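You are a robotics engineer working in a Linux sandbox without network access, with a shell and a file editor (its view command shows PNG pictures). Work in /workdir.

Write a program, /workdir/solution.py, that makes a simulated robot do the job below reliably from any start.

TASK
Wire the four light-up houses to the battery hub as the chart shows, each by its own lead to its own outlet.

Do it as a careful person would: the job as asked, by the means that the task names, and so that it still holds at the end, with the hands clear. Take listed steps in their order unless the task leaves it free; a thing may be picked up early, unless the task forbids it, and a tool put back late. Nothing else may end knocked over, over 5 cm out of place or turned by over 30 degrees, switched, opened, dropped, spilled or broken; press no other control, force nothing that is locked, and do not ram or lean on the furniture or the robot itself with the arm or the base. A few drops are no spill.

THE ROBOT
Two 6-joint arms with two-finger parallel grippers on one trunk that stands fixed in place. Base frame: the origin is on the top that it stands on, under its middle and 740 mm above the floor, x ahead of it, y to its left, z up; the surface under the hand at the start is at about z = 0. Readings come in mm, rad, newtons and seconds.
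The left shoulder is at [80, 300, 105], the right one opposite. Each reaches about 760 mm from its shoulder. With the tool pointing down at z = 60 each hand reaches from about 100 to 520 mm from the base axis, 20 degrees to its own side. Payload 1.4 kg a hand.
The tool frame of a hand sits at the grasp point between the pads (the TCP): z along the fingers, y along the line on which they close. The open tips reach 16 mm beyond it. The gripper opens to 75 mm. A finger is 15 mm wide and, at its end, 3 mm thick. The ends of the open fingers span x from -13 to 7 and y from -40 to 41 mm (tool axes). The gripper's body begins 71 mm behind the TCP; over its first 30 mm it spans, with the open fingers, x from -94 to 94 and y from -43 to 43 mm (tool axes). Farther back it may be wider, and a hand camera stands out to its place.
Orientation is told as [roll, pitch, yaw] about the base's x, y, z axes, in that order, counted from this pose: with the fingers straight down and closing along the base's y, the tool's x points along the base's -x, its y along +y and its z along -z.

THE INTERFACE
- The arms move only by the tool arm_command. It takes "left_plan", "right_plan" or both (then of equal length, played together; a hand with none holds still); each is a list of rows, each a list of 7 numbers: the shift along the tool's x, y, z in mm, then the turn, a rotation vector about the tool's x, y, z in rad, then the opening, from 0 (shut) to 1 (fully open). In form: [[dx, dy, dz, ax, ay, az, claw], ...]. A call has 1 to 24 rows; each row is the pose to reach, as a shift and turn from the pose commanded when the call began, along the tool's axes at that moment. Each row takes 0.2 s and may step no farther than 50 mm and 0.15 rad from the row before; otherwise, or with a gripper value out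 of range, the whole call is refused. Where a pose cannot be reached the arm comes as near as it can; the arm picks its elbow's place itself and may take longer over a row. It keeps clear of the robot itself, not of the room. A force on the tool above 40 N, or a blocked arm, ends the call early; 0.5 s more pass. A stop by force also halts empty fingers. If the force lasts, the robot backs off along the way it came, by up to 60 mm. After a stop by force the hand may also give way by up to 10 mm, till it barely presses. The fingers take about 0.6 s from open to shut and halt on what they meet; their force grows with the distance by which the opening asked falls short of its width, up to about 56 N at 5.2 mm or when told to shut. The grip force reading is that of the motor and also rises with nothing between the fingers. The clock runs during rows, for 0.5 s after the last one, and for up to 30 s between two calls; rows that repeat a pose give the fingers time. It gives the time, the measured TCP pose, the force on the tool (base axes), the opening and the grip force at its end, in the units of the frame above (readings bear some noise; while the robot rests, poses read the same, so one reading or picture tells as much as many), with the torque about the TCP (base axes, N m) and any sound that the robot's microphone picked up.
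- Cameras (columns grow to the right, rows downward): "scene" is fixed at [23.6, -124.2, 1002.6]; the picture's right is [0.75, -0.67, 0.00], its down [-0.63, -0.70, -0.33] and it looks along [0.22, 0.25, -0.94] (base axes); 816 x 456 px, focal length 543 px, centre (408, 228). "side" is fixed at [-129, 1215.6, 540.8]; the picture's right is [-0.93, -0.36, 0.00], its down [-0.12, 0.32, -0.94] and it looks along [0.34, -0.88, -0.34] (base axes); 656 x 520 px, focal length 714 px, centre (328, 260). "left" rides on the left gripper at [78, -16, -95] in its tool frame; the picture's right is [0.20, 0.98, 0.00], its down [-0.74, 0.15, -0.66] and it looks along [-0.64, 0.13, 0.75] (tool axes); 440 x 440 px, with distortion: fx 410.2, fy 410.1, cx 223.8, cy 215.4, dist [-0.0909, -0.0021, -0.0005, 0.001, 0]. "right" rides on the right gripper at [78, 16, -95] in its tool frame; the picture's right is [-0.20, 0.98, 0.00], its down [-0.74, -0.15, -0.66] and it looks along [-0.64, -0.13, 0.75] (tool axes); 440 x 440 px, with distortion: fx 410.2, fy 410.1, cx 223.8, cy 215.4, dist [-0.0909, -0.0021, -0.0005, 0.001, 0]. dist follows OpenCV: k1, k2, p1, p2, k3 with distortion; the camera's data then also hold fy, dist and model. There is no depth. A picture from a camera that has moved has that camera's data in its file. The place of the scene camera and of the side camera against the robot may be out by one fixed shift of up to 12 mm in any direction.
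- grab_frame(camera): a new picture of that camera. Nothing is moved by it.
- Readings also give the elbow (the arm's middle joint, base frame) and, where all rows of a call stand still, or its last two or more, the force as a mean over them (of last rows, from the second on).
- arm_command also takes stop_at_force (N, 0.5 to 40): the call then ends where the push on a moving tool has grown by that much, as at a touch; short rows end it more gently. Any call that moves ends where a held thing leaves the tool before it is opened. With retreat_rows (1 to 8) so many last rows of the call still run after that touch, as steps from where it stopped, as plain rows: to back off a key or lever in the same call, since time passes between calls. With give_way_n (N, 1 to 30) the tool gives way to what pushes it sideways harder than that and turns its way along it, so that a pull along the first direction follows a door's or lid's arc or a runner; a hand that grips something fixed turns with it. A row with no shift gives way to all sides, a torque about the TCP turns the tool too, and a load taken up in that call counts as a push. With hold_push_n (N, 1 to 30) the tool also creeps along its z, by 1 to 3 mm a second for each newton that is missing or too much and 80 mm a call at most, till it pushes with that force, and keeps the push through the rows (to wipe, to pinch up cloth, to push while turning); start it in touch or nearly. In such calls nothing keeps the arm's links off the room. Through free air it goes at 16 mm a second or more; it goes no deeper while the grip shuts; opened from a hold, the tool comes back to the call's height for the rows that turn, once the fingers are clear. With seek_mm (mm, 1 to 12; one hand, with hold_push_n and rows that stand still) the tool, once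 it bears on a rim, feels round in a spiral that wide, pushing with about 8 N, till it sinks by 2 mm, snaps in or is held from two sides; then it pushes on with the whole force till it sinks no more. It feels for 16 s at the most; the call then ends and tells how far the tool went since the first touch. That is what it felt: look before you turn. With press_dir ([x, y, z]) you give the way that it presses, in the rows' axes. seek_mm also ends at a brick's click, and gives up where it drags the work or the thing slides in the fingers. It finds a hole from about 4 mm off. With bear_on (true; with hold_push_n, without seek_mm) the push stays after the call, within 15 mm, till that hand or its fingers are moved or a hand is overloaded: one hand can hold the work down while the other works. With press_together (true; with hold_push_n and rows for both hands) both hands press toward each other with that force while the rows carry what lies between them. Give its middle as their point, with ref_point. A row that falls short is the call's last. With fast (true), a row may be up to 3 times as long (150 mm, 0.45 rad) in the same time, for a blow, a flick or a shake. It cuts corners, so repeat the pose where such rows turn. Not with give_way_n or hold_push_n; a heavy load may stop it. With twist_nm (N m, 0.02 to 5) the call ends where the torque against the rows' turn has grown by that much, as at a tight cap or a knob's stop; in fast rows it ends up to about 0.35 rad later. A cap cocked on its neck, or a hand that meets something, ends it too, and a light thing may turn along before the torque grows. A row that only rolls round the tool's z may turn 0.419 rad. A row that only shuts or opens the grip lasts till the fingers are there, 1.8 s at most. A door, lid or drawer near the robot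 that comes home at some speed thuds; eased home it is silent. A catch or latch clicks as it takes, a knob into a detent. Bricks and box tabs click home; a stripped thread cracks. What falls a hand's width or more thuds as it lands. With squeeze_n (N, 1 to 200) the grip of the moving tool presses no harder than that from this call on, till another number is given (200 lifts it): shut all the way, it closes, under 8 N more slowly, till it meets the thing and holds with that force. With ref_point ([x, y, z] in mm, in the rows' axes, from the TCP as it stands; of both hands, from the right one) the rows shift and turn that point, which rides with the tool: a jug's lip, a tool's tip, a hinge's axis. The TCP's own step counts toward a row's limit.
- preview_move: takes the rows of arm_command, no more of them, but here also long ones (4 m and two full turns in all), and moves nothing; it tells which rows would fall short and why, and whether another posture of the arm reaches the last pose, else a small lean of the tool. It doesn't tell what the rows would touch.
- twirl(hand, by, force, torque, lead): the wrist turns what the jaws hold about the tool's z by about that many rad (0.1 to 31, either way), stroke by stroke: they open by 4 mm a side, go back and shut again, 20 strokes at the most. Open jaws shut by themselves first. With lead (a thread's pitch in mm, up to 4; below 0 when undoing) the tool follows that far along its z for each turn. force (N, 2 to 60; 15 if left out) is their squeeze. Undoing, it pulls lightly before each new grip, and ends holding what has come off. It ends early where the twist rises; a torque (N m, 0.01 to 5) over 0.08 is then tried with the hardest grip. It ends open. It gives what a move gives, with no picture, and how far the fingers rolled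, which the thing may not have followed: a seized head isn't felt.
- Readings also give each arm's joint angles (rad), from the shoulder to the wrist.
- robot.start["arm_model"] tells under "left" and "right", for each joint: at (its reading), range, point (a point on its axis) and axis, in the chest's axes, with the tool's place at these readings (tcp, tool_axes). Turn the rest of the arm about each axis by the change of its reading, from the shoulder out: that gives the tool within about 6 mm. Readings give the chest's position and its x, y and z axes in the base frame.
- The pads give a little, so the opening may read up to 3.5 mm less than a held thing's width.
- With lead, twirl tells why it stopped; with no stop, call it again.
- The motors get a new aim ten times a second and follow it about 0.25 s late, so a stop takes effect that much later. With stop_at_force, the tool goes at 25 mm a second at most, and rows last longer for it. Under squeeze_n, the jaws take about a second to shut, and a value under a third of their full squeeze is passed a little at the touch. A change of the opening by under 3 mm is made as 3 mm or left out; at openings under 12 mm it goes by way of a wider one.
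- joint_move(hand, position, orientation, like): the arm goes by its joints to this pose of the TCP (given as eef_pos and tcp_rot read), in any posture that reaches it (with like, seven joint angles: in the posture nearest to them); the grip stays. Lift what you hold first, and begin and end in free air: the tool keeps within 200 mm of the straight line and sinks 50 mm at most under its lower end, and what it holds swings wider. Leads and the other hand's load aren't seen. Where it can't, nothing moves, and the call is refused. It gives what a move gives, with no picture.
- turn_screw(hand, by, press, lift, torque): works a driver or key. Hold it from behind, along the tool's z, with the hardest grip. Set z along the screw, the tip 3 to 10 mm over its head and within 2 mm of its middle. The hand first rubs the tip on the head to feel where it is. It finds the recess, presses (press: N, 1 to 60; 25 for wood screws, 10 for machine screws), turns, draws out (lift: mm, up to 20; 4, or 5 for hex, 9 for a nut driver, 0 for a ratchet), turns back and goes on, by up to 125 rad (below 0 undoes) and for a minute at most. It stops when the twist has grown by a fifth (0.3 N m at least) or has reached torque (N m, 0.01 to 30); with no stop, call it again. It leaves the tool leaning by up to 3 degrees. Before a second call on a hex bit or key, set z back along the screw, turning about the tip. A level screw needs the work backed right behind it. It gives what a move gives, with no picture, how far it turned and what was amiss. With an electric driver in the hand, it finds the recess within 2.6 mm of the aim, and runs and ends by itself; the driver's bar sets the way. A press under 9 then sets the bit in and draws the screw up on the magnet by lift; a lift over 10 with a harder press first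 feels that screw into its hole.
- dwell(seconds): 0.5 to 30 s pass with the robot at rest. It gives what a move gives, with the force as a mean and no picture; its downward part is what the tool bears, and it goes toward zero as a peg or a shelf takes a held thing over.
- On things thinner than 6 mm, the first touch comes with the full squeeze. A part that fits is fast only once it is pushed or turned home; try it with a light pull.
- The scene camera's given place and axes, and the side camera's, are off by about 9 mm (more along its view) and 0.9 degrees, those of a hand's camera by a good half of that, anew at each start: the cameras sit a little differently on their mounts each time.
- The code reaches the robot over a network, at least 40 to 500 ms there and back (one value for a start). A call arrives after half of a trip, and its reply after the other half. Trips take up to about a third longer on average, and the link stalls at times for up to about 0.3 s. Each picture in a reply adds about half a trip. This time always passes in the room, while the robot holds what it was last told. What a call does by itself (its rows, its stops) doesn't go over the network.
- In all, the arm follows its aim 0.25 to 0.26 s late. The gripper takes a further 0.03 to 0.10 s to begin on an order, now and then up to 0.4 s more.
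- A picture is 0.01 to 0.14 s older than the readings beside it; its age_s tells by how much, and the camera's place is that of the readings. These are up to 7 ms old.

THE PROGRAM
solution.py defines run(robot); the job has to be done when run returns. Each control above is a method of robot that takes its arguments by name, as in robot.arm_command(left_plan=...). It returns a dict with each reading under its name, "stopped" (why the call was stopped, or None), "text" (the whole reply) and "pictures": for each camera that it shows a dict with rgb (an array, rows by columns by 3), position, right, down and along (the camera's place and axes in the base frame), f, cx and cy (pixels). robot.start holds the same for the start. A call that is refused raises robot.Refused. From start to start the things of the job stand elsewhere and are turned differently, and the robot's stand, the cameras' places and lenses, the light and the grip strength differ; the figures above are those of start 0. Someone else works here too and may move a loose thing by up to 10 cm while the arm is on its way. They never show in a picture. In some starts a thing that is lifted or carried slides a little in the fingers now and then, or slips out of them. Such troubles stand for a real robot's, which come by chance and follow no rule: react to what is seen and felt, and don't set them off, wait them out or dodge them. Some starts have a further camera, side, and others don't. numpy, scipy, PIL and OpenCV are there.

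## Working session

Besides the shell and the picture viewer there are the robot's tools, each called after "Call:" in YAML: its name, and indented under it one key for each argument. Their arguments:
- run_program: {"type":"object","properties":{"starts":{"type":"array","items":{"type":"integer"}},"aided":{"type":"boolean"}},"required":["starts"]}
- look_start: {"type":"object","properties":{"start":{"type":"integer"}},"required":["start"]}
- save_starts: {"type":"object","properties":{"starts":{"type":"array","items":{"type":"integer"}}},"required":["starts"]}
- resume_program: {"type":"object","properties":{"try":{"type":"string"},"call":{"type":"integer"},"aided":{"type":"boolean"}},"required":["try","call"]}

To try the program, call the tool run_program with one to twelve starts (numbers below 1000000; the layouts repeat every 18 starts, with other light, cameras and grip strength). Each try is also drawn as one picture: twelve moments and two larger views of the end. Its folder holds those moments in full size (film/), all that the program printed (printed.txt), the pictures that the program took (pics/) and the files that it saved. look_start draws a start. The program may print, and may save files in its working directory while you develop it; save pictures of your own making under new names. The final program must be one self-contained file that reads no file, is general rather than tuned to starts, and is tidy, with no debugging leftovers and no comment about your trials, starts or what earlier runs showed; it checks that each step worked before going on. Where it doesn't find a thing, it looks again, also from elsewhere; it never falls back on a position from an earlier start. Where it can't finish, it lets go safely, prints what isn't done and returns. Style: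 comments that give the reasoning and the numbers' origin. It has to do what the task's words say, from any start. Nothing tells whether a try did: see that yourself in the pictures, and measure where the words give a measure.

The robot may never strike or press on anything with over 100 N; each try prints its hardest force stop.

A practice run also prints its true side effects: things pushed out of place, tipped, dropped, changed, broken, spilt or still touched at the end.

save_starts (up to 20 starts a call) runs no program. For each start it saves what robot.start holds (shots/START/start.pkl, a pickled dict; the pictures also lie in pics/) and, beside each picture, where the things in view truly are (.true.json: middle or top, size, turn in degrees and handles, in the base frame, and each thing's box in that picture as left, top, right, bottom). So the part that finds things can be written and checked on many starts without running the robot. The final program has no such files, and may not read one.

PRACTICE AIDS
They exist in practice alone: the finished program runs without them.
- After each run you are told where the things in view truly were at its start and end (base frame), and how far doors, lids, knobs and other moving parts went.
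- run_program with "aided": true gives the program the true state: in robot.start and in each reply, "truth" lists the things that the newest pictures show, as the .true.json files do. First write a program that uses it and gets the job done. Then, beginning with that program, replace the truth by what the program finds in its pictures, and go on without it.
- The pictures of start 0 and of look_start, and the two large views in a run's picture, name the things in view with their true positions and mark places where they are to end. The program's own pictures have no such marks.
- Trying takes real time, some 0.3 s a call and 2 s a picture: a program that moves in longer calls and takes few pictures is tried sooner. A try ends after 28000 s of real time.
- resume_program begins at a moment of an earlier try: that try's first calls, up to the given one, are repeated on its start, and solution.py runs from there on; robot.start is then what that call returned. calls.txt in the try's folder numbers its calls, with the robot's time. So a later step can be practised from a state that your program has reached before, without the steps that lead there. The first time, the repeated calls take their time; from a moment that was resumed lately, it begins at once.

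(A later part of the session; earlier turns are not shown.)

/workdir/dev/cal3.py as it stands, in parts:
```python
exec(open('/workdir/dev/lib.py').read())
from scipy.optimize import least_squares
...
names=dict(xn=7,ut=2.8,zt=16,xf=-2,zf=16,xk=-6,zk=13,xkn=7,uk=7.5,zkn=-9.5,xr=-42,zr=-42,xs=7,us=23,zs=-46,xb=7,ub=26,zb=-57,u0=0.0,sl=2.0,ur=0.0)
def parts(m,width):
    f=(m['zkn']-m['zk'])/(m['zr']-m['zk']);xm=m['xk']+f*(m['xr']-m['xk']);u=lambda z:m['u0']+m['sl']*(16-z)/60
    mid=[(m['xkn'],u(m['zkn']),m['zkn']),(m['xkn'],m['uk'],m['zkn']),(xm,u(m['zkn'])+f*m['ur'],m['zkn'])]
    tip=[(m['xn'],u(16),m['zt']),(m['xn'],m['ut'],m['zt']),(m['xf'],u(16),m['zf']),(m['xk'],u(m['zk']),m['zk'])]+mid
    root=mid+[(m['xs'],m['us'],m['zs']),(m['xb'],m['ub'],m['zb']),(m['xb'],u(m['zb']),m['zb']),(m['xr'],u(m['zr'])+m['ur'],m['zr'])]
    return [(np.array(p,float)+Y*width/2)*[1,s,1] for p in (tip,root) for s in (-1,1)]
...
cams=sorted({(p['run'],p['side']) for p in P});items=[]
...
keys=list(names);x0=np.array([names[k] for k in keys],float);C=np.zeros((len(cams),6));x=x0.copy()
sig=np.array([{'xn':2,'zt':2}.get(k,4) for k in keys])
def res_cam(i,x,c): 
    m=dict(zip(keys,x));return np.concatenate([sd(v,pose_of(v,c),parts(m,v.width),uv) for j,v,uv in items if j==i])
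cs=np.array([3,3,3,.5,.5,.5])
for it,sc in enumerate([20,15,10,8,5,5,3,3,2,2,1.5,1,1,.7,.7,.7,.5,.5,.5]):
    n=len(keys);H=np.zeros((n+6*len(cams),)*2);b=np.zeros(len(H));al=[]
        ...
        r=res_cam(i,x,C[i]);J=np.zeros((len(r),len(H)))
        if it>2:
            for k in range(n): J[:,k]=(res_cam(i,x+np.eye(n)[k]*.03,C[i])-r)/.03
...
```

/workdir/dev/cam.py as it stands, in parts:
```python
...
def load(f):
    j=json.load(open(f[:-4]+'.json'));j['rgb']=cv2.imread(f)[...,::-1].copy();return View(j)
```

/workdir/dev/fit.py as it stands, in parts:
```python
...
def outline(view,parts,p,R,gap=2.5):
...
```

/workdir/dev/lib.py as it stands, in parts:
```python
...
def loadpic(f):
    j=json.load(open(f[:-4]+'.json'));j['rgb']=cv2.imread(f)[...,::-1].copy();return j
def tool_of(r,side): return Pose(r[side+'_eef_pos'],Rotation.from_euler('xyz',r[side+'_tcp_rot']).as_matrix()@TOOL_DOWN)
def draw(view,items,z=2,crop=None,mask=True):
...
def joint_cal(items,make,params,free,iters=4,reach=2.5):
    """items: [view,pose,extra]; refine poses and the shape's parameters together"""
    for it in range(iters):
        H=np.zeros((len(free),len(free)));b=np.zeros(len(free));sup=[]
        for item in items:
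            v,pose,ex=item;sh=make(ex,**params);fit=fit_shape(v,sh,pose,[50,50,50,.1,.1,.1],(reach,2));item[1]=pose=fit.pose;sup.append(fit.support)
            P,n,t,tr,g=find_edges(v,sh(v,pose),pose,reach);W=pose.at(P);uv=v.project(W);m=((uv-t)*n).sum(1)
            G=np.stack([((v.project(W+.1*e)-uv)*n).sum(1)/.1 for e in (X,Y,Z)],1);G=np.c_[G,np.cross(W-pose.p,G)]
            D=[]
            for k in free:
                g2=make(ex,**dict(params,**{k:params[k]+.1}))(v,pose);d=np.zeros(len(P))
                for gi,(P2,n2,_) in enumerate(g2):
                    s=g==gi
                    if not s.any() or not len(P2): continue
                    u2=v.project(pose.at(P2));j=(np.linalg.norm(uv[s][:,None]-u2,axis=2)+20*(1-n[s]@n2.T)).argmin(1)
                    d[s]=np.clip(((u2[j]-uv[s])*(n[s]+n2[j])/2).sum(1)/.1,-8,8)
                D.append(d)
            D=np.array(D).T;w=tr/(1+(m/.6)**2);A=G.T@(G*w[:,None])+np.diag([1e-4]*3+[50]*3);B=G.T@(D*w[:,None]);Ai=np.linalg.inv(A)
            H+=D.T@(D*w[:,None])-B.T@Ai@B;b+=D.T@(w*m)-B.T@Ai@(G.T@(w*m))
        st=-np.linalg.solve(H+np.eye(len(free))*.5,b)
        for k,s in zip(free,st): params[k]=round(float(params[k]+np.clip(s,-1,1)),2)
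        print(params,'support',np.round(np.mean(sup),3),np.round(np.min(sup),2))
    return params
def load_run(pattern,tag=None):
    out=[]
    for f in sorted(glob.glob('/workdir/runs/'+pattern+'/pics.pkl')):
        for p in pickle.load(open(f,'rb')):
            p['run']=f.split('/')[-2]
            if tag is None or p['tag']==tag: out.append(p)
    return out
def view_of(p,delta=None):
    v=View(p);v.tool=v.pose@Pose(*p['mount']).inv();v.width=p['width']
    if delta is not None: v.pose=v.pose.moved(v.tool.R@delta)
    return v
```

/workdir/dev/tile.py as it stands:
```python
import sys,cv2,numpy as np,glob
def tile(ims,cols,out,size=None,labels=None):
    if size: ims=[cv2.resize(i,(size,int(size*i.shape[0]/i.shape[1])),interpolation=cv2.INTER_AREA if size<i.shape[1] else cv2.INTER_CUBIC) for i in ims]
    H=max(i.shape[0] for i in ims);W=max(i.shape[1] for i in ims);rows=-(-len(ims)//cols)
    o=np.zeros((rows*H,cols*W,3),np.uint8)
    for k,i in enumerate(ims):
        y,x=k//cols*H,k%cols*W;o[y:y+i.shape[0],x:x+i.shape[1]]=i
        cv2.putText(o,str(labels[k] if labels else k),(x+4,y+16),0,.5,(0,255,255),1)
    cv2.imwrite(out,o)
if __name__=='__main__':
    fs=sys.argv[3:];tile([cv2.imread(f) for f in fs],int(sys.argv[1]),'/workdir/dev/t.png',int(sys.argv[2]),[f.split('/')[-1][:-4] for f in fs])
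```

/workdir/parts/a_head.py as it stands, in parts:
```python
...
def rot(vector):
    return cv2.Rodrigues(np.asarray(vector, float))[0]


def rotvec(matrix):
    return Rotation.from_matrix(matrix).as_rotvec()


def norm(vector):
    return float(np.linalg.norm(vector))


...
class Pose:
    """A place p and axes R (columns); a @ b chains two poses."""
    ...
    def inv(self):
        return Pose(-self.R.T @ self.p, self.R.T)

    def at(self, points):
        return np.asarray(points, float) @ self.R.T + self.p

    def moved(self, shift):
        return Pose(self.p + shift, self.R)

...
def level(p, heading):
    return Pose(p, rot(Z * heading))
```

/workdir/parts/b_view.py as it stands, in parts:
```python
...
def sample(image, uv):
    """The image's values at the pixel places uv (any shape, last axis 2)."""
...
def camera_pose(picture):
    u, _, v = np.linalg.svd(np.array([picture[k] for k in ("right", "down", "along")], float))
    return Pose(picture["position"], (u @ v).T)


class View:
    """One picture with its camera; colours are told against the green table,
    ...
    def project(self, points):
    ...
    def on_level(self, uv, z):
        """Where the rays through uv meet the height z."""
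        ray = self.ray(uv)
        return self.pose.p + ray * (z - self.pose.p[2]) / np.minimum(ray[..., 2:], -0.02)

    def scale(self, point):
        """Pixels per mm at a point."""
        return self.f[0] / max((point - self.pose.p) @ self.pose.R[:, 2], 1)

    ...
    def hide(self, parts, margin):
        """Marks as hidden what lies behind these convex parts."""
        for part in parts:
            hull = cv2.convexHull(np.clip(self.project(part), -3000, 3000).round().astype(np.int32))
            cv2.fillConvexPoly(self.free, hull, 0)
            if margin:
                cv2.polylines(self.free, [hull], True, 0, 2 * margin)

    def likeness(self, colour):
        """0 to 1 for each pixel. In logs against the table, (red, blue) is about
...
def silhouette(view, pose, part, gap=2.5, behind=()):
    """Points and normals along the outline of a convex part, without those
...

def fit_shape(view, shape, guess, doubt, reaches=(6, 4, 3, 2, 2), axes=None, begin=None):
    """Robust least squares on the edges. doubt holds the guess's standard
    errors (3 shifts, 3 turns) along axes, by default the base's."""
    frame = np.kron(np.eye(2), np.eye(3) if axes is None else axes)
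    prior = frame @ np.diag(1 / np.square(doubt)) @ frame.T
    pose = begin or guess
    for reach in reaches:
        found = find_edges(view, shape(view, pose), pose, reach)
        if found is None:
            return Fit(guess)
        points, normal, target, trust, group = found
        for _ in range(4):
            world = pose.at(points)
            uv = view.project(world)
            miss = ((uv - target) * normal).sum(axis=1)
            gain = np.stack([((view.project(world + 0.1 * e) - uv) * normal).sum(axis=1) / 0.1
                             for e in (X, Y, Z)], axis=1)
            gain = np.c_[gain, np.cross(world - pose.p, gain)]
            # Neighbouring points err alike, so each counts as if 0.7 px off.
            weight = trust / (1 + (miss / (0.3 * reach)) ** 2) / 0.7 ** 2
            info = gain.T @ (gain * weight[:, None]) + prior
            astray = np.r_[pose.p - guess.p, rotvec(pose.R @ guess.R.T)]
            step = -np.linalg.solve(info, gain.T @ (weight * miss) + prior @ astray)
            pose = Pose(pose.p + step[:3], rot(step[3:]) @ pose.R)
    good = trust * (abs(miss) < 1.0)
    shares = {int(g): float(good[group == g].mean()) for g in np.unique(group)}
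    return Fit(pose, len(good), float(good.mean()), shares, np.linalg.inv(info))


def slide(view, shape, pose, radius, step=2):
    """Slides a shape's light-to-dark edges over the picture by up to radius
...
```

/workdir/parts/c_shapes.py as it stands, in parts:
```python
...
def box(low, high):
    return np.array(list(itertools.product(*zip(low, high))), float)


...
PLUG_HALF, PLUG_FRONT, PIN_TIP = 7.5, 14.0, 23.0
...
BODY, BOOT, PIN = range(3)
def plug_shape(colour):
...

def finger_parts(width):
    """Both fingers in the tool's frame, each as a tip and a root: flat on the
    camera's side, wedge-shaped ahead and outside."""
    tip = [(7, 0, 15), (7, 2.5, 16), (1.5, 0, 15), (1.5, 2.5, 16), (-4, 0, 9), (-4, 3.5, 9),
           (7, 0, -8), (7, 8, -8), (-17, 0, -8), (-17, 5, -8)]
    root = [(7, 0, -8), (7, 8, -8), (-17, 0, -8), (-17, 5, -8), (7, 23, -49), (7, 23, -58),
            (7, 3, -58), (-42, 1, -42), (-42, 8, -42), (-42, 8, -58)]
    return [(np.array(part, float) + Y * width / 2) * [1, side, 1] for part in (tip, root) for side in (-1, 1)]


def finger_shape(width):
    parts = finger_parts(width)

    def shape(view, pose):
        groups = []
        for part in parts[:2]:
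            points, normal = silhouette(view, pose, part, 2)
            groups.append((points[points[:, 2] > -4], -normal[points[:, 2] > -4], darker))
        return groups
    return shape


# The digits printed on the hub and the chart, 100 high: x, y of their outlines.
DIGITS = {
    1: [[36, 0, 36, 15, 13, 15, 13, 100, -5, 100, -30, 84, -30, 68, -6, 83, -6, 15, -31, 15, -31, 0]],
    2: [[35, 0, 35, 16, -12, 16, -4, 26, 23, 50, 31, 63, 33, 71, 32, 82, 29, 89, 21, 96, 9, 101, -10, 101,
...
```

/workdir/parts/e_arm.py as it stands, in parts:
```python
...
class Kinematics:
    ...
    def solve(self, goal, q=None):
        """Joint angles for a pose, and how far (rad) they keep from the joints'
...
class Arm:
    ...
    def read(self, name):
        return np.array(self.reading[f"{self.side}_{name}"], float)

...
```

```bash
cd /workdir && python3 - <<'E'
s=open('dev/cal3.py').read()
a=s.index('names=');b=s.index('def parts')
s=s[:a]+"names=dict(xn=7,ut=2.88,zt=16,xf=-3,zf=16,xk=-10.4,zk=11,xkn=7,uk=7.62,zkn=-11,xr=-46.8,zr=-35,xs=7,us=22.55,zs=-47,xb=2.6,ub=27.7,zb=-55,u0=0.0,sl=2.33,ur=-0.8)\n"+s[b:]
s=s.replace("{'xn':2,'zt':2}","{'xn':.02,'zt':.02}").replace("[20,15,10,8,5,5,3,3,2,2,1.5,1,1,.7,.7,.7,.5,.5,.5]","[2,2,1.5,1,1,.7,.7,.7,.5,.5,.5]").replace("if it>2:","if True:")
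s=s.replace("for it,sc in","""rs=np.random.RandomState(0)
for i in range(len(cams)):
    best=(0,None)
    for t in range(12):
        c=np.r_[rs.randn(3)*5*(t>0),0,0,0]
        for sc in (30,20,15,10,7,5,3,2,1.5,1,1):
            r=res_cam(i,x,c);J=np.clip(np.array([(res_cam(i,x,c+np.eye(6)[k]*.02)-r)/.02 for k in range(6)]).T,-10,10);w=1/(1+(r/sc)**2)/sc**2/4
            c=c-np.linalg.solve(J.T@(J*w[:,None])+np.diag(1/cs**2),J.T@(w*r)+c/cs**2)
        g=(abs(res_cam(i,x,c))<1).mean()
        if g>best[0]: best=(g,c)
        if g>.8: break
    C[i]=best[1];print(cams[i],t,best[0])
for it,sc in""")
open('dev/cal3.py','w').write(s)
E
time python3 dev/cal3.py | tail -38
```

```text
('007_start1', 'left') 11 0.6941838649155723
('007_start1', 'right') 11 0.6547486033519553
('008_start3', 'left') 0 0.836824696802646
('008_start3', 'right') 11 0.7832422586520947
('008_start5', 'left') 0 0.8491076257436452
('008_start5', 'right') 11 0.753470294280955
('008_start6', 'left') 0 0.8493150684931506
('008_start6', 'right') 0 0.8162100456621004
('008_start7', 'left') 0 0.8638991066736732
('008_start7', 'right') 11 0.6957210776545166
('008_start8', 'left') 11 0.7562164797659678
('008_start8', 'right') 11 0.7595396729254997
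0 0.208 0.775
1 0.222 0.777
2 0.225 0.782
3 0.213 0.784
4 0.203 0.784
5 0.196 0.784
6 0.19 0.785
7 0.188 0.784
8 0.187 0.782
9 0.184 0.784
10 0.182 0.784
{'xn': 7.0, 'ut': 2.88, 'zt': 16.0, 'xf': -2.83, 'zf': 15.95, 'xk': -10.74, 'zk': 10.78, 'xkn': 7.07, 'uk': 7.63, 'zkn': -10.96, 'xr': -47.21, 'zr': -34.08, 'xs': 7.12, 'us': 22.78, 'zs': -47.41, 'xb': 1.81, 'ub': 27.8, 'zb': -54.65, 'u0': -0.07, 'sl': 2.33, 'ur': -0.45}
('007_start1', 'left') [-5.76  1.58 -0.28 -0.73  0.06  0.24]
('007_start1', 'right') [10.44 -7.61 -6.12  0.38  0.17  0.2 ]
('008_start3', 'left') [-1.02 -2.09 -2.1  -0.    1.13  0.28]
('008_start3', 'right') [ 0.8  -4.4   5.83 -0.48 -0.31  0.03]
('008_start5', 'left') [ 2.89  3.24  0.56 -1.14 -0.56 -0.11]
('008_start5', 'right') [  8.38   2.02 -15.39  -0.63  -0.3    0.33]
('008_start6', 'left') [-2.97 -6.88  5.45 -0.41 -0.34 -0.34]
('008_start6', 'right') [ 0.87 -6.47  8.2   0.39 -0.12 -0.65]
('008_start7', 'left') [-1.35  4.18  6.01  0.29 -0.83  0.05]
('008_start7', 'right') [ 3.53  7.86 -6.8   0.19  0.58 -0.05]
('008_start8', 'left') [ 2.9  -2.16 -8.44  0.55  0.23  0.96]
('008_start8', 'right') [ 0.96  2.06 -0.91  1.35  0.36  0.18]
[ 1.64 -0.72 -1.17 -0.02  0.01  0.09] [4.31 4.74 6.76 0.65 0.51 0.37]
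real	1m53.399s
user	2m6.838s
sys	0m0.267s
```

```bash
cd /workdir && python3 - <<'E'
import re
s=open('parts/c_shapes.py').read()
a=s.index('def finger_parts');b=s.index('# The digits printed')
s=s[:a]+'''def finger_parts(width):
    """Both fingers in the tool's frame, each as a tip and a root: flat on the
    camera's side, wedge-shaped ahead and outside."""
    knee = [(7, 1, -11), (7, 7.6, -11), (-28.4, 0.8, -11), (-28.4, 3, -11)]
    tip = [(7, -0.1, 16), (7, 2.9, 16), (-2.8, -0.1, 16), (-10.7, 0.1, 10.8)]
    root = [(7, 22.8, -47.4), (1.8, 27.8, -54.7), (1.8, 2.7, -54.7), (-60, 1.7, -50), (-60, 8, -50)]
    return [(np.array(part + knee) + Y * width / 2) * [1, side, 1] for part in (tip, root) for side in (-1, 1)]


FINGER_RAILS = box((-50, -100, -75), (8, 100, -54))


def finger_shape(width):
    parts = finger_parts(width)

    def shape(view, pose):
        groups = []
        for k, part in enumerate(parts):
            points, normal = silhouette(view, pose, part, 2, [parts[(k + 2) % 4]])
            groups.append((points[points[:, 2] > -32], -normal[points[:, 2] > -32], darker))
        return groups
    return shape


'''+s[b:]
open('parts/c_shapes.py','w').write(s)
s=open('parts/b_view.py').read()
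a=s.index('def fit_shape');b=s.index('    pose = begin or guess')
s=s[:a]+'''def spread_of(errors, axes=np.eye(3)):
    """The covariance of a pose with these standard errors (3 shifts, 3 turns)."""
    frame = np.kron(np.eye(2), axes)
    return frame @ np.diag(np.square(errors)) @ frame.T


def fit_shape(view, shape, guess, spread, reaches=(6, 4, 3, 2, 2), begin=None):
    """Robust least squares on the edges, weighed against a guess and its spread."""
    prior = np.linalg.inv(spread)
'''+s[b:]
open('parts/b_view.py','w').write(s)
s=open('dev/lib.py').read().replace("[50,50,50,.1,.1,.1]","spread_of([50,50,50,.1,.1,.1])");open('dev/lib.py','w').write(s)
E
cat > dev/cal4.py <<'E'
exec(open('/workdir/dev/lib.py').read())
def fit_fingers(picture,mount,width):
    """pose of the fingers in a frame centred on the stated camera"""
    view=View(picture,Pose());stated=mount.inv()
    shape=finger_shape(width);tips=stated.at([5,0,5]);tries=[]
    for depth in range(-20,21,4):
        pose=stated.moved(tips/norm(tips)*depth);score,shift=slide(view,shape,pose,44)
        tries.append((score,pose.moved(np.r_[shift,0]/view.scale(pose.at([5,0,5])))))
    tries.sort(key=lambda t:-t[0])
    fits=[fit_shape(view,shape,stated,spread_of([4,4,8,.007,.007,.007]),(8,6,4,3,2,2),begin=p) for _,p in tries[:3]]
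    return view,max(fits,key=lambda f:f.support)
if __name__=='__main__':
    m,C=pickle.load(open('dev/cal3.pkl','rb'));ims=[]
    for p in load_run('00[78]*','finger'):
        mount=Pose(*p['mount']);t=time.time();v,f=fit_fingers(p,mount,p['width']);c=C[p['run'],p['side']]
        ref=(Pose(mount.p)@Pose(c[:3],rot(c[3:]/100))@Pose(-mount.p)@mount).inv()
        print(p['run'],p['side'],round(p['width']),round(f.support,2),f.pose.at([2,0,8])-ref.at([2,0,8]),rotvec(f.pose.R@ref.R.T)*100,'| off',f.pose.p-mount.inv().p,round(time.time()-t,2))
        v.hide([f.pose.at(q) for q in finger_parts(p['width'])+[FINGER_RAILS]],3);im=np.clip(v.rgb,0,255).astype(np.uint8)[...,::-1].copy();im[(v.free<.5)&(cv2.dilate(v.free,np.ones((3,3)))>.5)]=(255,128,0);ims.append(im)
    tile(ims[8:24:2]+ims[-4:],4,'dev/t.png')
E
python3 dev/cal4.py
```

```text
007_start1 right 75 0.99 [-0.05  0.03 -0.1 ] [-0.46  0.26 -0.1 ] | off [10.08  2.69 10.15] 0.12
007_start1 right 45 0.94 [-0.    0.07 -0.01] [-0.42  0.14  0.  ] | off [10.13  2.73 10.24] 0.12
007_start1 right 28 0.89 [-0.02  0.19 -0.86] [-0.46  0.17  0.03] | off [10.11  2.85  9.39] 0.12
007_start1 right 15 0.9 [-0.04  0.17 -0.77] [-0.46  0.33 -0.23] | off [10.09  2.83  9.48] 0.11
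007_start1 left 75 0.91 [ 0.09 -0.01 -0.14] [-0.27 -0.56  0.16] | off [-0.78 -4.8  -3.87] 0.11
007_start1 left 45 0.89 [ 0.05  0.09 -0.08] [-0.43 -0.45  0.12] | off [-0.82 -4.71 -3.82] 0.11
007_start1 left 28 0.87 [ 0.02  0.35 -1.04] [-0.64 -0.53  0.25] | off [-0.85 -4.45 -4.8 ] 0.11
007_start1 left 15 0.95 [ 0.01 -0.05  0.35] [-0.21  0.33 -0.23] | off [-0.87 -4.83 -3.38] 0.11
008_start3 right 75 0.95 [-0.06 -0.03 -0.06] [-0.23  0.32 -0.11] | off [ 3.96  3.45 -4.53] 0.12
008_start3 right 55 0.94 [-0.02  0.06 -0.14] [-0.38  0.22 -0.01] | off [ 4.    3.54 -4.61] 0.12
008_start3 right 35 0.9 [ 0.01  0.19 -0.46] [-0.48  0.1   0.03] | off [ 4.03  3.67 -4.94] 0.12
008_start3 right 15 0.87 [-0.03 -0.07  0.09] [-0.04 -0.49  0.33] | off [ 4.    3.43 -4.36] 0.11
008_start3 left 75 0.93 [ 0.06  0.02 -0.17] [-0.19 -0.5   0.13] | off [ 2.32 -0.45  1.06] 0.11
008_start3 left 55 0.93 [ 0.04  0.15 -0.43] [-0.37 -0.55  0.17] | off [ 2.31 -0.32  0.8 ] 0.12
008_start3 left 35 0.9 [ 0.01  0.31 -0.98] [-0.56 -0.68  0.29] | off [ 2.28 -0.17  0.23] 0.11
008_start3 left 15 0.97 [ 0.03 -0.06  0.27] [-0.21  0.37 -0.34] | off [ 2.29 -0.52  1.5 ] 0.11
008_start5 right 75 0.96 [-0.09 -0.03 -0.17] [-0.16  0.41 -0.17] | off [-0.81 -3.82 17.07] 0.11
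008_start5 right 55 0.95 [-0.07 -0.   -0.06] [-0.22  0.53 -0.22] | off [-0.8  -3.8  17.17] 0.11
008_start5 right 35 0.94 [-0.01  0.24 -0.88] [-0.48  0.66 -0.3 ] | off [-0.74 -3.57 16.34] 0.11
008_start5 right 15 0.95 [ 0.    0.   -0.08] [-0.25 -0.03  0.16] | off [-0.72 -3.8  17.15] 0.11
008_start5 left 75 0.96 [ 0.04 -0.02 -0.13] [-0.3  -0.24  0.11] | off [-4.74  1.04  0.81] 0.11
008_start5 left 55 0.95 [0.03 0.   0.01] [-0.24 -0.28  0.11] | off [-4.74  1.06  0.95] 0.12
008_start5 left 35 0.9 [-0.    0.21 -0.58] [-0.58 -0.32  0.02] | off [-4.77  1.26  0.34] 0.12
008_start5 left 15 0.86 [ 0.02  0.14 -0.6 ] [-0.42  0.   -0.1 ] | off [-4.76  1.19  0.33] 0.11
008_start6 right 75 0.97 [-0.04 -0.02 -0.03] [-0.24  0.16 -0.07] | off [ 6.24  4.8  -6.53] 0.11
008_start6 right 55 0.94 [-0.04  0.1  -0.19] [-0.43  0.28 -0.07] | off [ 6.24  4.92 -6.69] 0.11
008_start6 right 35 0.92 [-0.01  0.21 -0.75] [-0.56  0.18  0.03] | off [ 6.26  5.02 -7.27] 0.12
008_start6 right 15 0.85 [-0.    0.1  -0.41] [-0.35 -0.2   0.24] | off [ 6.27  4.92 -6.91] 0.11
008_start6 left 75 0.92 [ 0.07 -0.06 -0.11] [ 0.08 -0.32  0.22] | off [ 6.85  1.9  -5.2 ] 0.12
008_start6 left 55 0.9 [ 0.06  0.05 -0.31] [-0.23 -0.64  0.27] | off [ 6.85  2.   -5.42] 0.12
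008_start6 left 35 0.86 [-0.01  0.14 -0.66] [-0.38 -0.24  0.13] | off [ 6.77  2.09 -5.77] 0.11
008_start6 left 15 0.97 [ 0.12 -0.11  0.82] [-0.41 -0.08  0.08] | off [ 6.9   1.83 -4.3 ] 0.12
008_start7 right 75 0.94 [-0.06  0.05 -0.32] [-0.19  0.52 -0.15] | off [-6.78  0.09  8.14] 0.12
008_start7 right 55 0.92 [-0.02  0.17 -0.54] [-0.41  0.55 -0.14] | off [-6.74  0.2   7.91] 0.11
008_start7 right 35 0.92 [-0.04 -0.06  0.31] [-0.19 -0.4   0.22] | off [-6.74 -0.03  8.77] 0.11
008_start7 right 15 0.97 [-0.08 -0.16  0.95] [-0.18 -0.35  0.31] | off [-6.79 -0.13  9.41] 0.11
008_start7 left 75 0.97 [ 0.07 -0.01 -0.07] [-0.3  -0.43  0.14] | off [-3.3   1.38 -6.03] 0.12
008_start7 left 55 0.95 [ 0.05  0.09 -0.25] [-0.37 -0.4   0.13] | off [-3.33  1.48 -6.21] 0.12
008_start7 left 35 0.92 [-0.    0.19 -0.53] [-0.49 -0.25 -0.  ] | off [-3.38  1.57 -6.51] 0.12
008_start7 left 15 0.85 [ 0.01  0.09 -0.43] [-0.34  0.13 -0.19] | off [-3.37  1.48 -6.39] 0.11
008_start8 right 75 0.96 [-0.06  0.05 -0.25] [-0.35  0.38 -0.16] | off [-0.42  0.56  1.29] 0.12
008_start8 right 55 0.95 [-0.05  0.15 -0.23] [-0.52  0.51 -0.17] | off [-0.41  0.65  1.3 ] 0.11
008_start8 right 35 0.89 [ 0.02  0.23 -0.17] [-0.64  0.42 -0.05] | off [-0.35  0.73  1.35] 0.11
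008_start8 right 15 0.94 [-0.02  0.16 -1.03] [-0.47 -0.25  0.28] | off [-0.37  0.66  0.51] 0.11
008_start8 left 75 0.95 [ 0.08  0.03 -0.29] [-0.24 -0.52  0.13] | off [ 2.93 -2.63  8.2 ] 0.11
008_start8 left 55 0.95 [ 0.05  0.09 -0.26] [-0.34 -0.55  0.19] | off [ 2.9  -2.58  8.22] 0.11
008_start8 left 35 0.92 [-0.    0.18 -0.39] [-0.41 -0.54  0.21] | off [ 2.84 -2.49  8.09] 0.11
008_start8 left 15 0.96 [-0.05  0.2  -1.47] [-0.42  0.27 -0.26] | off [ 2.79 -2.47  7.  ] 0.11
```

View /workdir/dev/t.png

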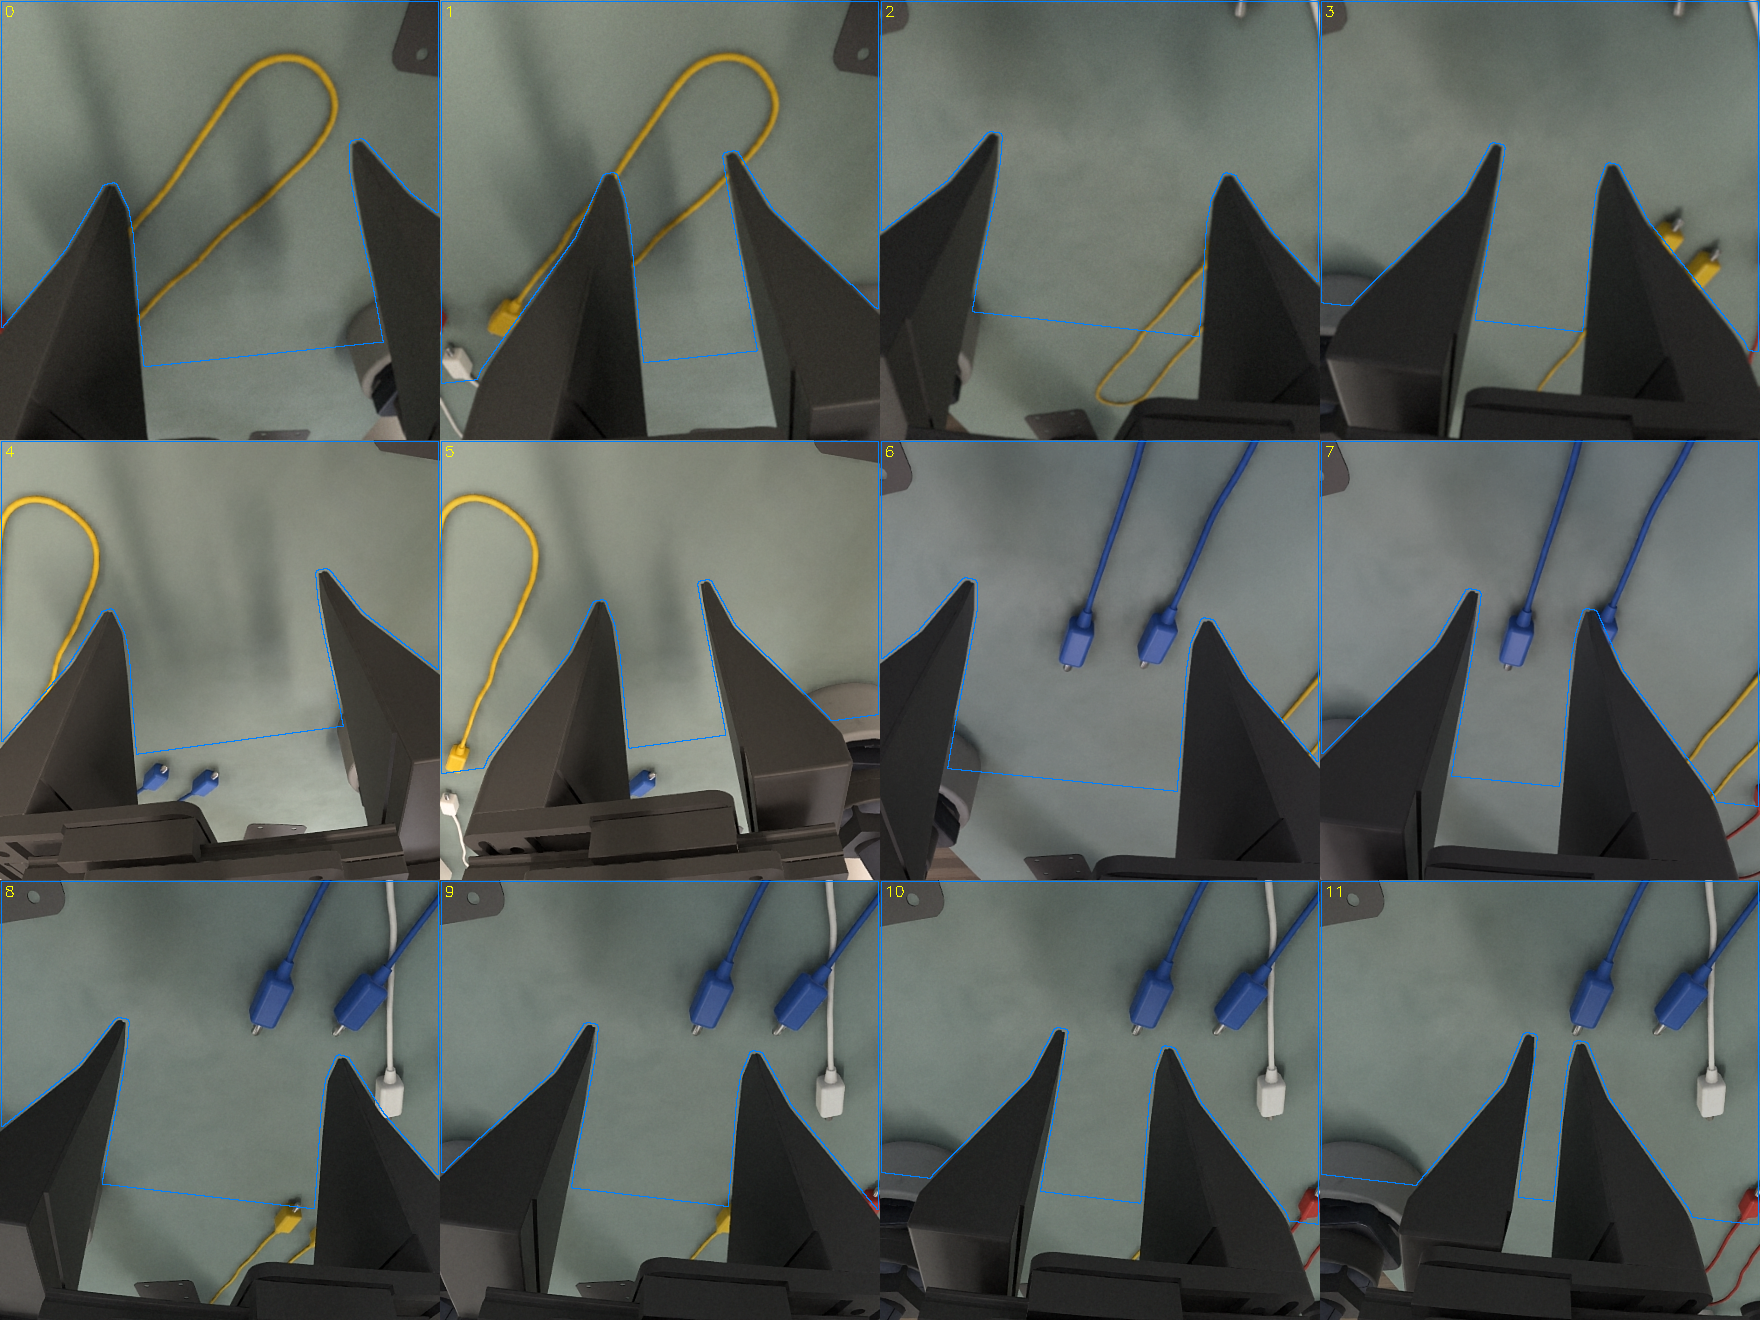

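```bash
cd /workdir && python3 - <<'E'
exec(open('/workdir/dev/lib.py').read())
ims=[]
for s,cam in ((0,'side'),(4,'scene'),(5,'scene'),(10,'scene'),(12,'scene'),(1,'side')):
    st=pickle.load(open(f'shots/{s}/start.pkl','rb'))
    if cam not in st['pictures']: continue
    v=View(st['pictures'][cam]);side='left' if v.pose.p[1]>0 else 'right';T=tool_of(st,side)
    c=v.project(T.at([0,0,-60]));r=int(150*v.scale(T.p));im=st['pictures'][cam]['rgb'][...,::-1].copy();im=(255*(im/255.)**.6).astype(np.uint8)
    z=600/(2*r);M=np.array([[z,0,300-z*c[0]],[0,z,300-z*c[1]]]);im=cv2.warpAffine(im,M,(600,600),flags=cv2.INTER_CUBIC)
    B=box((-94,-43,-101),(94,43,-71));u=(v.project(T.at(B))*z+M[:,2]).astype(int)
    for i in range(8):
        for j in range(i):
            if bin(i^j).count('1')==1: cv2.line(im,tuple(u[i].tolist()),tuple(u[j].tolist()),(0,255,255),1)
    ims.append(im);print(s,v.pose.p,side)
tile(ims,3,'dev/t.png')
E
```

```text
0 [-129.  1215.6  540.8] left
4 [106.1 870.8 317.2] left
5 [238.8 858.7 442.7] left
10 [ 67.2 847.9 376.5] left
12 [218.  866.  411.1] left
1 [ 238.2 -734.8  469.5] right
```

View /workdir/dev/t.png

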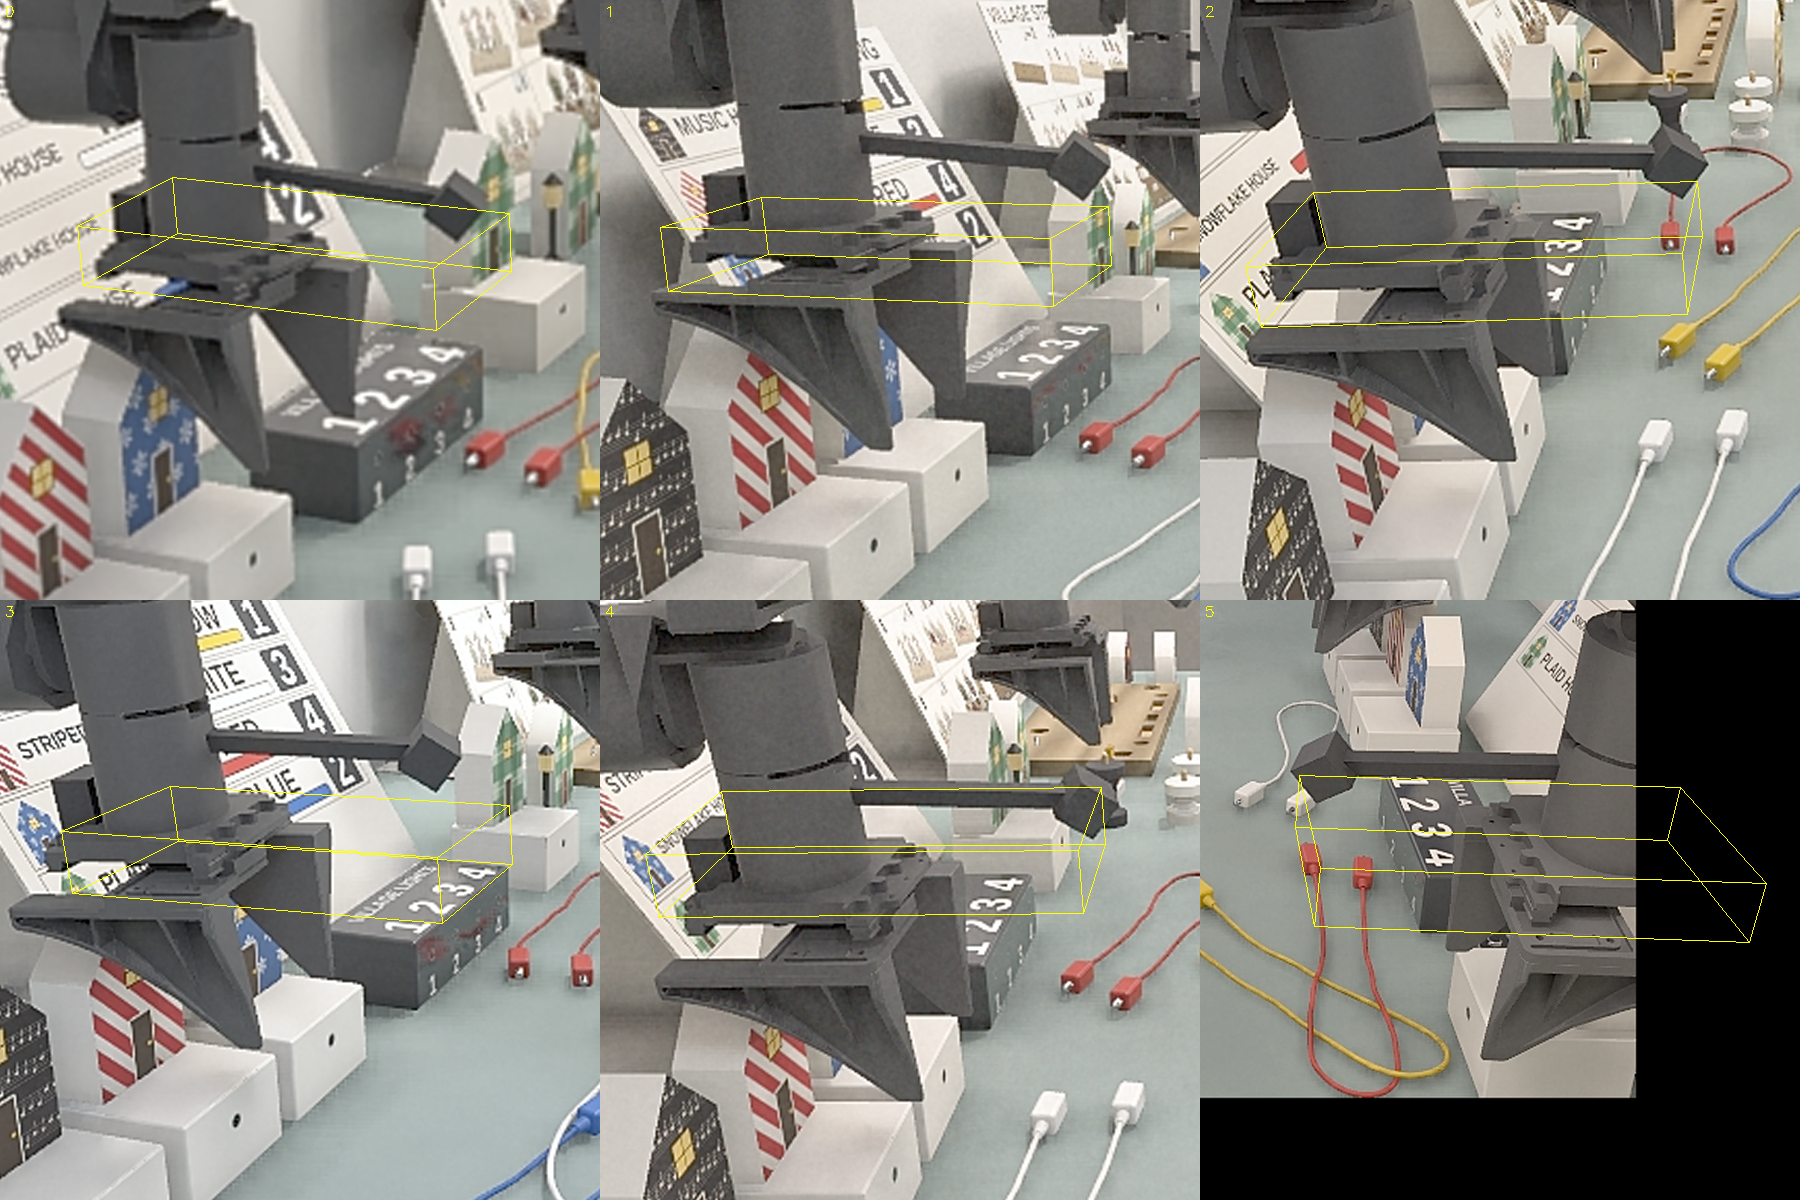

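```bash
cd /workdir
python3 - <<'E'
s=open('parts/c_shapes.py').read()
s=s.replace("FINGER_RAILS = box((-50, -100, -75), (8, 100, -54))","FINGER_RAILS = box((-50, -100, -80), (8, 100, -64))")
open('parts/c_shapes.py','w').write(s)
open('parts/d_find.py','w').write('''
# ---------------------------------------------------------------- finding things

def find_camera(picture, mount, width):
    """Where a hand's camera truly sits on the tool, from the fingers' outline.
    It may be 20 mm off along its view and 15 mm (44 px) across."""
    view, stated, shape = View(picture, Pose()), mount.inv(), finger_shape(width)
    tries = []
    for depth in range(-24, 25, 4):
        pose = stated.moved(stated.p / norm(stated.p) * depth)
        score, shift = slide(view, shape, pose, 48)
        tries.append((score, pose.moved(np.r_[shift, 0] / view.scale(pose.p))))
    tries.sort(key=lambda t: -t[0])
    doubt = spread_of([4, 4, 8, 0.007, 0.007, 0.007])
    best = max((fit_shape(view, shape, stated, doubt, (8, 6, 4, 3, 2, 2), pose) for _, pose in tries[:3]),
               key=lambda fit: fit.support)
    return best.pose.inv() if best.support > 0.65 else None


def plug_score(view, colour, pose, shifts):
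    """For each shift in pixels, how well the colour fills a plug at this pose:
    1 if it lies all inside the outline and along the cord, and nowhere round."""
    like, step = view.likeness(colour), 1.5 * view.scale(pose.p)
    groups = plug_shape(colour)(view, pose)
    points, normal = (np.concatenate([g[k] for g in groups[:PIN]]) for k in (0, 1))
    uv = view.project(pose.at(points))
    ends = view.project(pose.at(np.outer([-20, -24, -28, -32, 20, 24, 28, 32], X)))
    inside = np.vstack([uv - step * normal, np.repeat(ends[:4], 2, axis=0)]) + shifts[:, None]
    outside = np.vstack([uv + step * normal, np.repeat(ends[4:], 2, axis=0)]) + shifts[:, None]
    seen = sample(view.free, inside) * sample(view.free, outside)
    # What is hidden counts as a poor match.
    return (seen * (sample(like, inside) - sample(like, outside)) + 0.25 * (1 - seen)).mean(axis=1)


def find_plugs(view, colour):
    """The plugs of this colour that lie on the table, as fits."""
    mask = (view.likeness(colour) * view.free > 0.5).astype(np.uint8)
    thick = cv2.GaussianBlur(cv2.distanceTransform(cv2.morphologyEx(mask, cv2.MORPH_CLOSE, np.ones((3, 3))),
                                                   cv2.DIST_L2, 5), (0, 0), 1.5)
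    rows, cols = np.nonzero((thick >= cv2.dilate(thick, np.ones((7, 7)))) & (thick > 3))
    grid = np.array(list(itertools.product(range(-6, 7, 2), repeat=2)), float)
    fits, tried = [], []
    for k in np.argsort(-thick[rows, cols]):
        uv = np.array([cols[k], rows[k]], float)
        place = view.on_level(uv, PLUG_HALF)
        scale = view.scale(place)
        # A cord is 1.8 mm thick from its middle, a plug 7.5 to 11.
        if (scale < 0.9 or not 3.5 < thick[rows[k], cols[k]] / scale < 14 or place[0] > 560
                or any(norm(place - other) < 12 for other in tried)):
            continue
        tried.append(place)
        tries = []
        for heading in np.arange(24) * np.pi / 12:
            scores = plug_score(view, colour, level(place, heading), grid * scale)
            tries.append((scores.max(), level(view.on_level(uv + grid[scores.argmax()] * scale, PLUG_HALF), heading)))
        tries.sort(key=lambda t: -t[0])
        if tries[0][0] < 0.35:
            continue
        best = None
        for _, pose in tries[:4]:
            fit = fit_plug(view, colour, pose)
            if best is None or fit.rating > best.rating:
                best = fit
        if best.rating > 0.5 and all(norm(best.pose.p - f.pose.p) > 12 for f in fits):
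            fits.append(best)
    return fits


def fit_plug(view, colour, guess):
    reach = max(3, round(2.5 * view.scale(guess.p)))
    fit = fit_shape(view, plug_shape(colour), guess, spread_of([12, 12, 6, 0.05, 0.05, 0.2]), (reach, reach, 3, 2, 2))
    fit.rating = (fit.support + plug_score(view, colour, fit.pose, np.zeros((1, 2)))[0]) / 2
    return fit
''')
s=open('dev/lib.py').read()
s=s[:s.index('def view_of')]+'''EYES={}
def view_of(p):
    key=(p['run'],p['side']);mount=Pose(*p['mount'])
    if key not in EYES:
        EYES[key]=find_camera(loadpic(f'/workdir/runs/{key[0]}/pics/000_{key[1]}.png'),mount,75.)
        if EYES[key] is None:
            q=[q for q in load_run(p['run'],'finger') if q['side']==p['side']][0];EYES[key]=find_camera(q,mount,q['width']);print('start picture failed',key)
    tool=camera_pose(p)@mount.inv();v=View(p,tool@EYES[key]);v.tool=tool;v.width=p['width']
    v.hide([tool.at(q) for q in finger_parts(v.width)+[FINGER_RAILS]],2)
    return v
COL=['red','yellow','blue','white']
'''
open('dev/lib.py','w').write(s)
E
cat > dev/cal5.py <<'E'
exec(open('/workdir/dev/lib.py').read())
ims=[];items=[]
for p in load_run('008*'):
    if p['tag']=='finger' and p['width']<70: continue
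    v=view_of(p);t=time.time();its=[];row=[]
    for c in COL:
        for f in find_plugs(v,c):
            T=[np.array(q['centre']) for q in p['plugs'] if c in q['name']];tr=min(T,key=lambda q:norm(q-f.pose.p))
            its.append((plug_shape(c),f.pose));items.append((p,v,c,f,tr));row.append(f"{c[0]} r{f.rating:.2f} n{f.count} {np.round(f.pose.p-tr).astype(int)}")
    print(p['run'][-1],p['tag'],p['side'][0],round(time.time()-t,1),*row,sep=' | ')
    if p['tag']=='plug': ims.append(draw(v,its,1))
tile(ims[:12],4,'dev/t.png');pickle.dump([(p['run'],v,c,f.pose,f.rating,tr) for p,v,c,f,tr in items],open('/tmp/plugs.pkl','wb'))
E
python3 dev/cal5.py | cut -c1-220 | head -48
```

```text
3 | finger | r | 0.1
3 | row | r | 0.0
3 | row | r | 0.4 | r r0.86 n51 [ 9 17 -2] | w r0.50 n28 [ 156 -122   -4] | w r0.51 n63 [ 147 -163  -17]
3 | row | r | 1.0 | r r0.95 n95 [ 3 19  0] | w r0.58 n30 [ 8 25 -6]
3 | finger | l | 0.0
3 | row | l | 0.1
3 | row | l | 0.4 | w r0.53 n27 [216 313   6]
3 | row | l | 0.6
3 | row | l | 0.9 | r r0.60 n38 [-2 -4 -2] | w r0.84 n72 [-7 -3 -5] | w r0.65 n29 [187 111   6]
3 | row | l | 0.7 | r r0.99 n96 [-7  0 -4] | w r0.87 n83 [-11   1  -7] | w r0.69 n9 [ 192 -224    0]
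3 | plug | l | 0.4 | r r0.94 n81 [  0   3 -10] | r r0.95 n69 [  3   5 -14] | y r0.93 n141 [-5  2 -1] | y r0.91 n117 [-2  3 -5]
3 | plug | l | 0.5 | r r0.93 n96 [ 2  5 -9] | r r0.91 n62 [  3   8 -12] | y r0.94 n139 [-2  5 -2] | y r0.67 n87 [-3  3 -1] | w r0.65 n55 [ -1   8 -10] | w r0.61 n16 [ 167 -128    1]
3 | plug | l | 0.4 | r r0.94 n75 [ 4  2 -7] | w r0.92 n132 [-3  3 -3] | w r0.69 n106 [-3  5 -7]
3 | plug | l | 0.3 | r r0.95 n134 [-3  2 -3] | r r0.96 n104 [ 2  4 -9] | w r0.67 n96 [-6  3 -2]
3 | plug | l | 0.3 | b r0.92 n133 [-4 -2 -5] | b r0.92 n114 [ -2  -1 -11] | w r0.93 n54 [  8  -4 -10]
3 | plug | l | 0.3 | b r0.80 n108 [-3 -4 -3] | b r0.92 n133 [-3 -2 -6]
5 | finger | r | 0.1 | b r0.83 n20 [  4 -11  -5]
5 | row | r | 0.3 | r r0.98 n87 [-2 -6 -7]
5 | row | r | 0.5 | r r0.99 n76 [-1 -7 -6] | r r0.84 n51 [-1 -7 -5]
5 | row | r | 0.2 | r r0.82 n45 [  1 -10  -2] | y r0.85 n73 [ 0 -7 -5] | w r0.57 n18 [185 -37   0]
5 | finger | l | 0.2 | b r0.97 n64 [ 0 -5  0] | b r0.93 n60 [-1 -7 -1]
5 | row | l | 0.2 | w r0.61 n42 [ 87 165   3]
5 | row | l | 0.9 | w r0.57 n43 [88 60  2]
5 | row | l | 0.4 | b r0.51 n34 [359  76   0] | w r0.93 n100 [ 3 -4 -4]
5 | row | l | 0.7 | y r0.81 n79 [ 3 -8 -2] | w r0.96 n81 [-2 -5 -7] | w r0.51 n44 [ 136 -124    1]
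5 | row | l | 0.6 | y r0.96 n85 [-2 -7 -5]
5 | plug | l | 0.3 | y r0.95 n144 [-1 -5  0] | y r0.97 n115 [ 2 -4  0] | w r0.56 n48 [-7 -6  2]
5 | plug | l | 0.4 | w r0.85 n129 [ 0 -3 -2] | w r0.79 n103 [ 2 -1 -3] | w r0.51 n36 [72 53  0] | w r0.71 n25 [ 84 -13   1]
5 | plug | l | 0.4 | y r0.80 n44 [-6  1  1] | y r0.85 n65 [0 1 0] | b r0.93 n139 [-5 -7  1] | b r0.94 n113 [-3 -6 -1]
5 | plug | l | 0.5 | y r0.93 n63 [ 2 -2 -3] | y r0.94 n74 [ 2 -1 -1] | b r0.93 n143 [-3 -7  0] | b r0.70 n86 [-4 -8  1] | w r0.69 n48 [  4   0 -10]
6 | finger | r | 0.2 | y r0.80 n19 [-12  -3  -6]
6 | row | r | 0.3 | w r0.52 n16 [  80 -526    1]
6 | row | r | 0.5 | r r0.97 n104 [-8  1 -3] | y r0.78 n47 [-10   3  -2]
6 | row | r | 0.3 | r r0.97 n77 [-5 -2 -7] | y r0.96 n96 [-8  0 -4]
6 | finger | l | 0.1 | b r0.68 n53 [ 0 25 -8]
6 | row | l | 0.1
6 | row | l | 0.7 | b r0.56 n23 [254 -42   0] | w r0.68 n29 [170 266   7]
6 | row | l | 0.7 | b r0.59 n30 [280  64  -4] | w r0.90 n100 [-4  2 -8] | w r0.53 n30 [167 172   5]
6 | row | l | 0.8 | y r0.88 n83 [-2  7 -9] | w r0.93 n75 [-7  9 -8] | w r0.79 n37 [-9  7 -3]
6 | row | l | 1.0 | r r0.97 n92 [ 0 11 -7] | y r0.99 n91 [-4 12 -6] | y r0.53 n32 [-6  9 -2] | w r0.59 n26 [ 100 -182   -7]
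6 | plug | l | 0.8 | y r0.53 n27 [10 20  1] | b r0.94 n134 [-2  9 -7] | b r0.92 n124 [-3 11 -9] | w r0.85 n93 [  1  11 -13] | w r0.83 n76 [  2  13 -16] | w r0.51 n28 [ 135 -146    1] | w r0.55 n19 [ 139 -170    0]
6 | plug | l | 0.6 | b r0.95 n134 [-2  3 -4] | b r0.95 n134 [-3  6 -7] | w r0.87 n100 [  1   6 -10] | w r0.92 n88 [  1   9 -13] | w r0.55 n16 [ 140 -136    0]
7 | finger | r | 0.1 | y r0.90 n30 [-11  14  -2]
7 | row | r | 0.1 | w r0.52 n9 [ 166 -185   -1]
7 | row | r | 0.7 | r r0.92 n87 [-4  6 -3] | w r0.52 n20 [164 -89   0]
7 | row | r | 0.8 | r r0.97 n92 [-3  4 -4] | r r0.96 n75 [ 0  5 -7]
7 | finger | l | 0.2 | y r0.94 n43 [-11 -20  -3] | b r0.96 n84 [ -9 -14  -8] | w r0.58 n18 [-383 -239    0]
7 | row | l | 0.0
```

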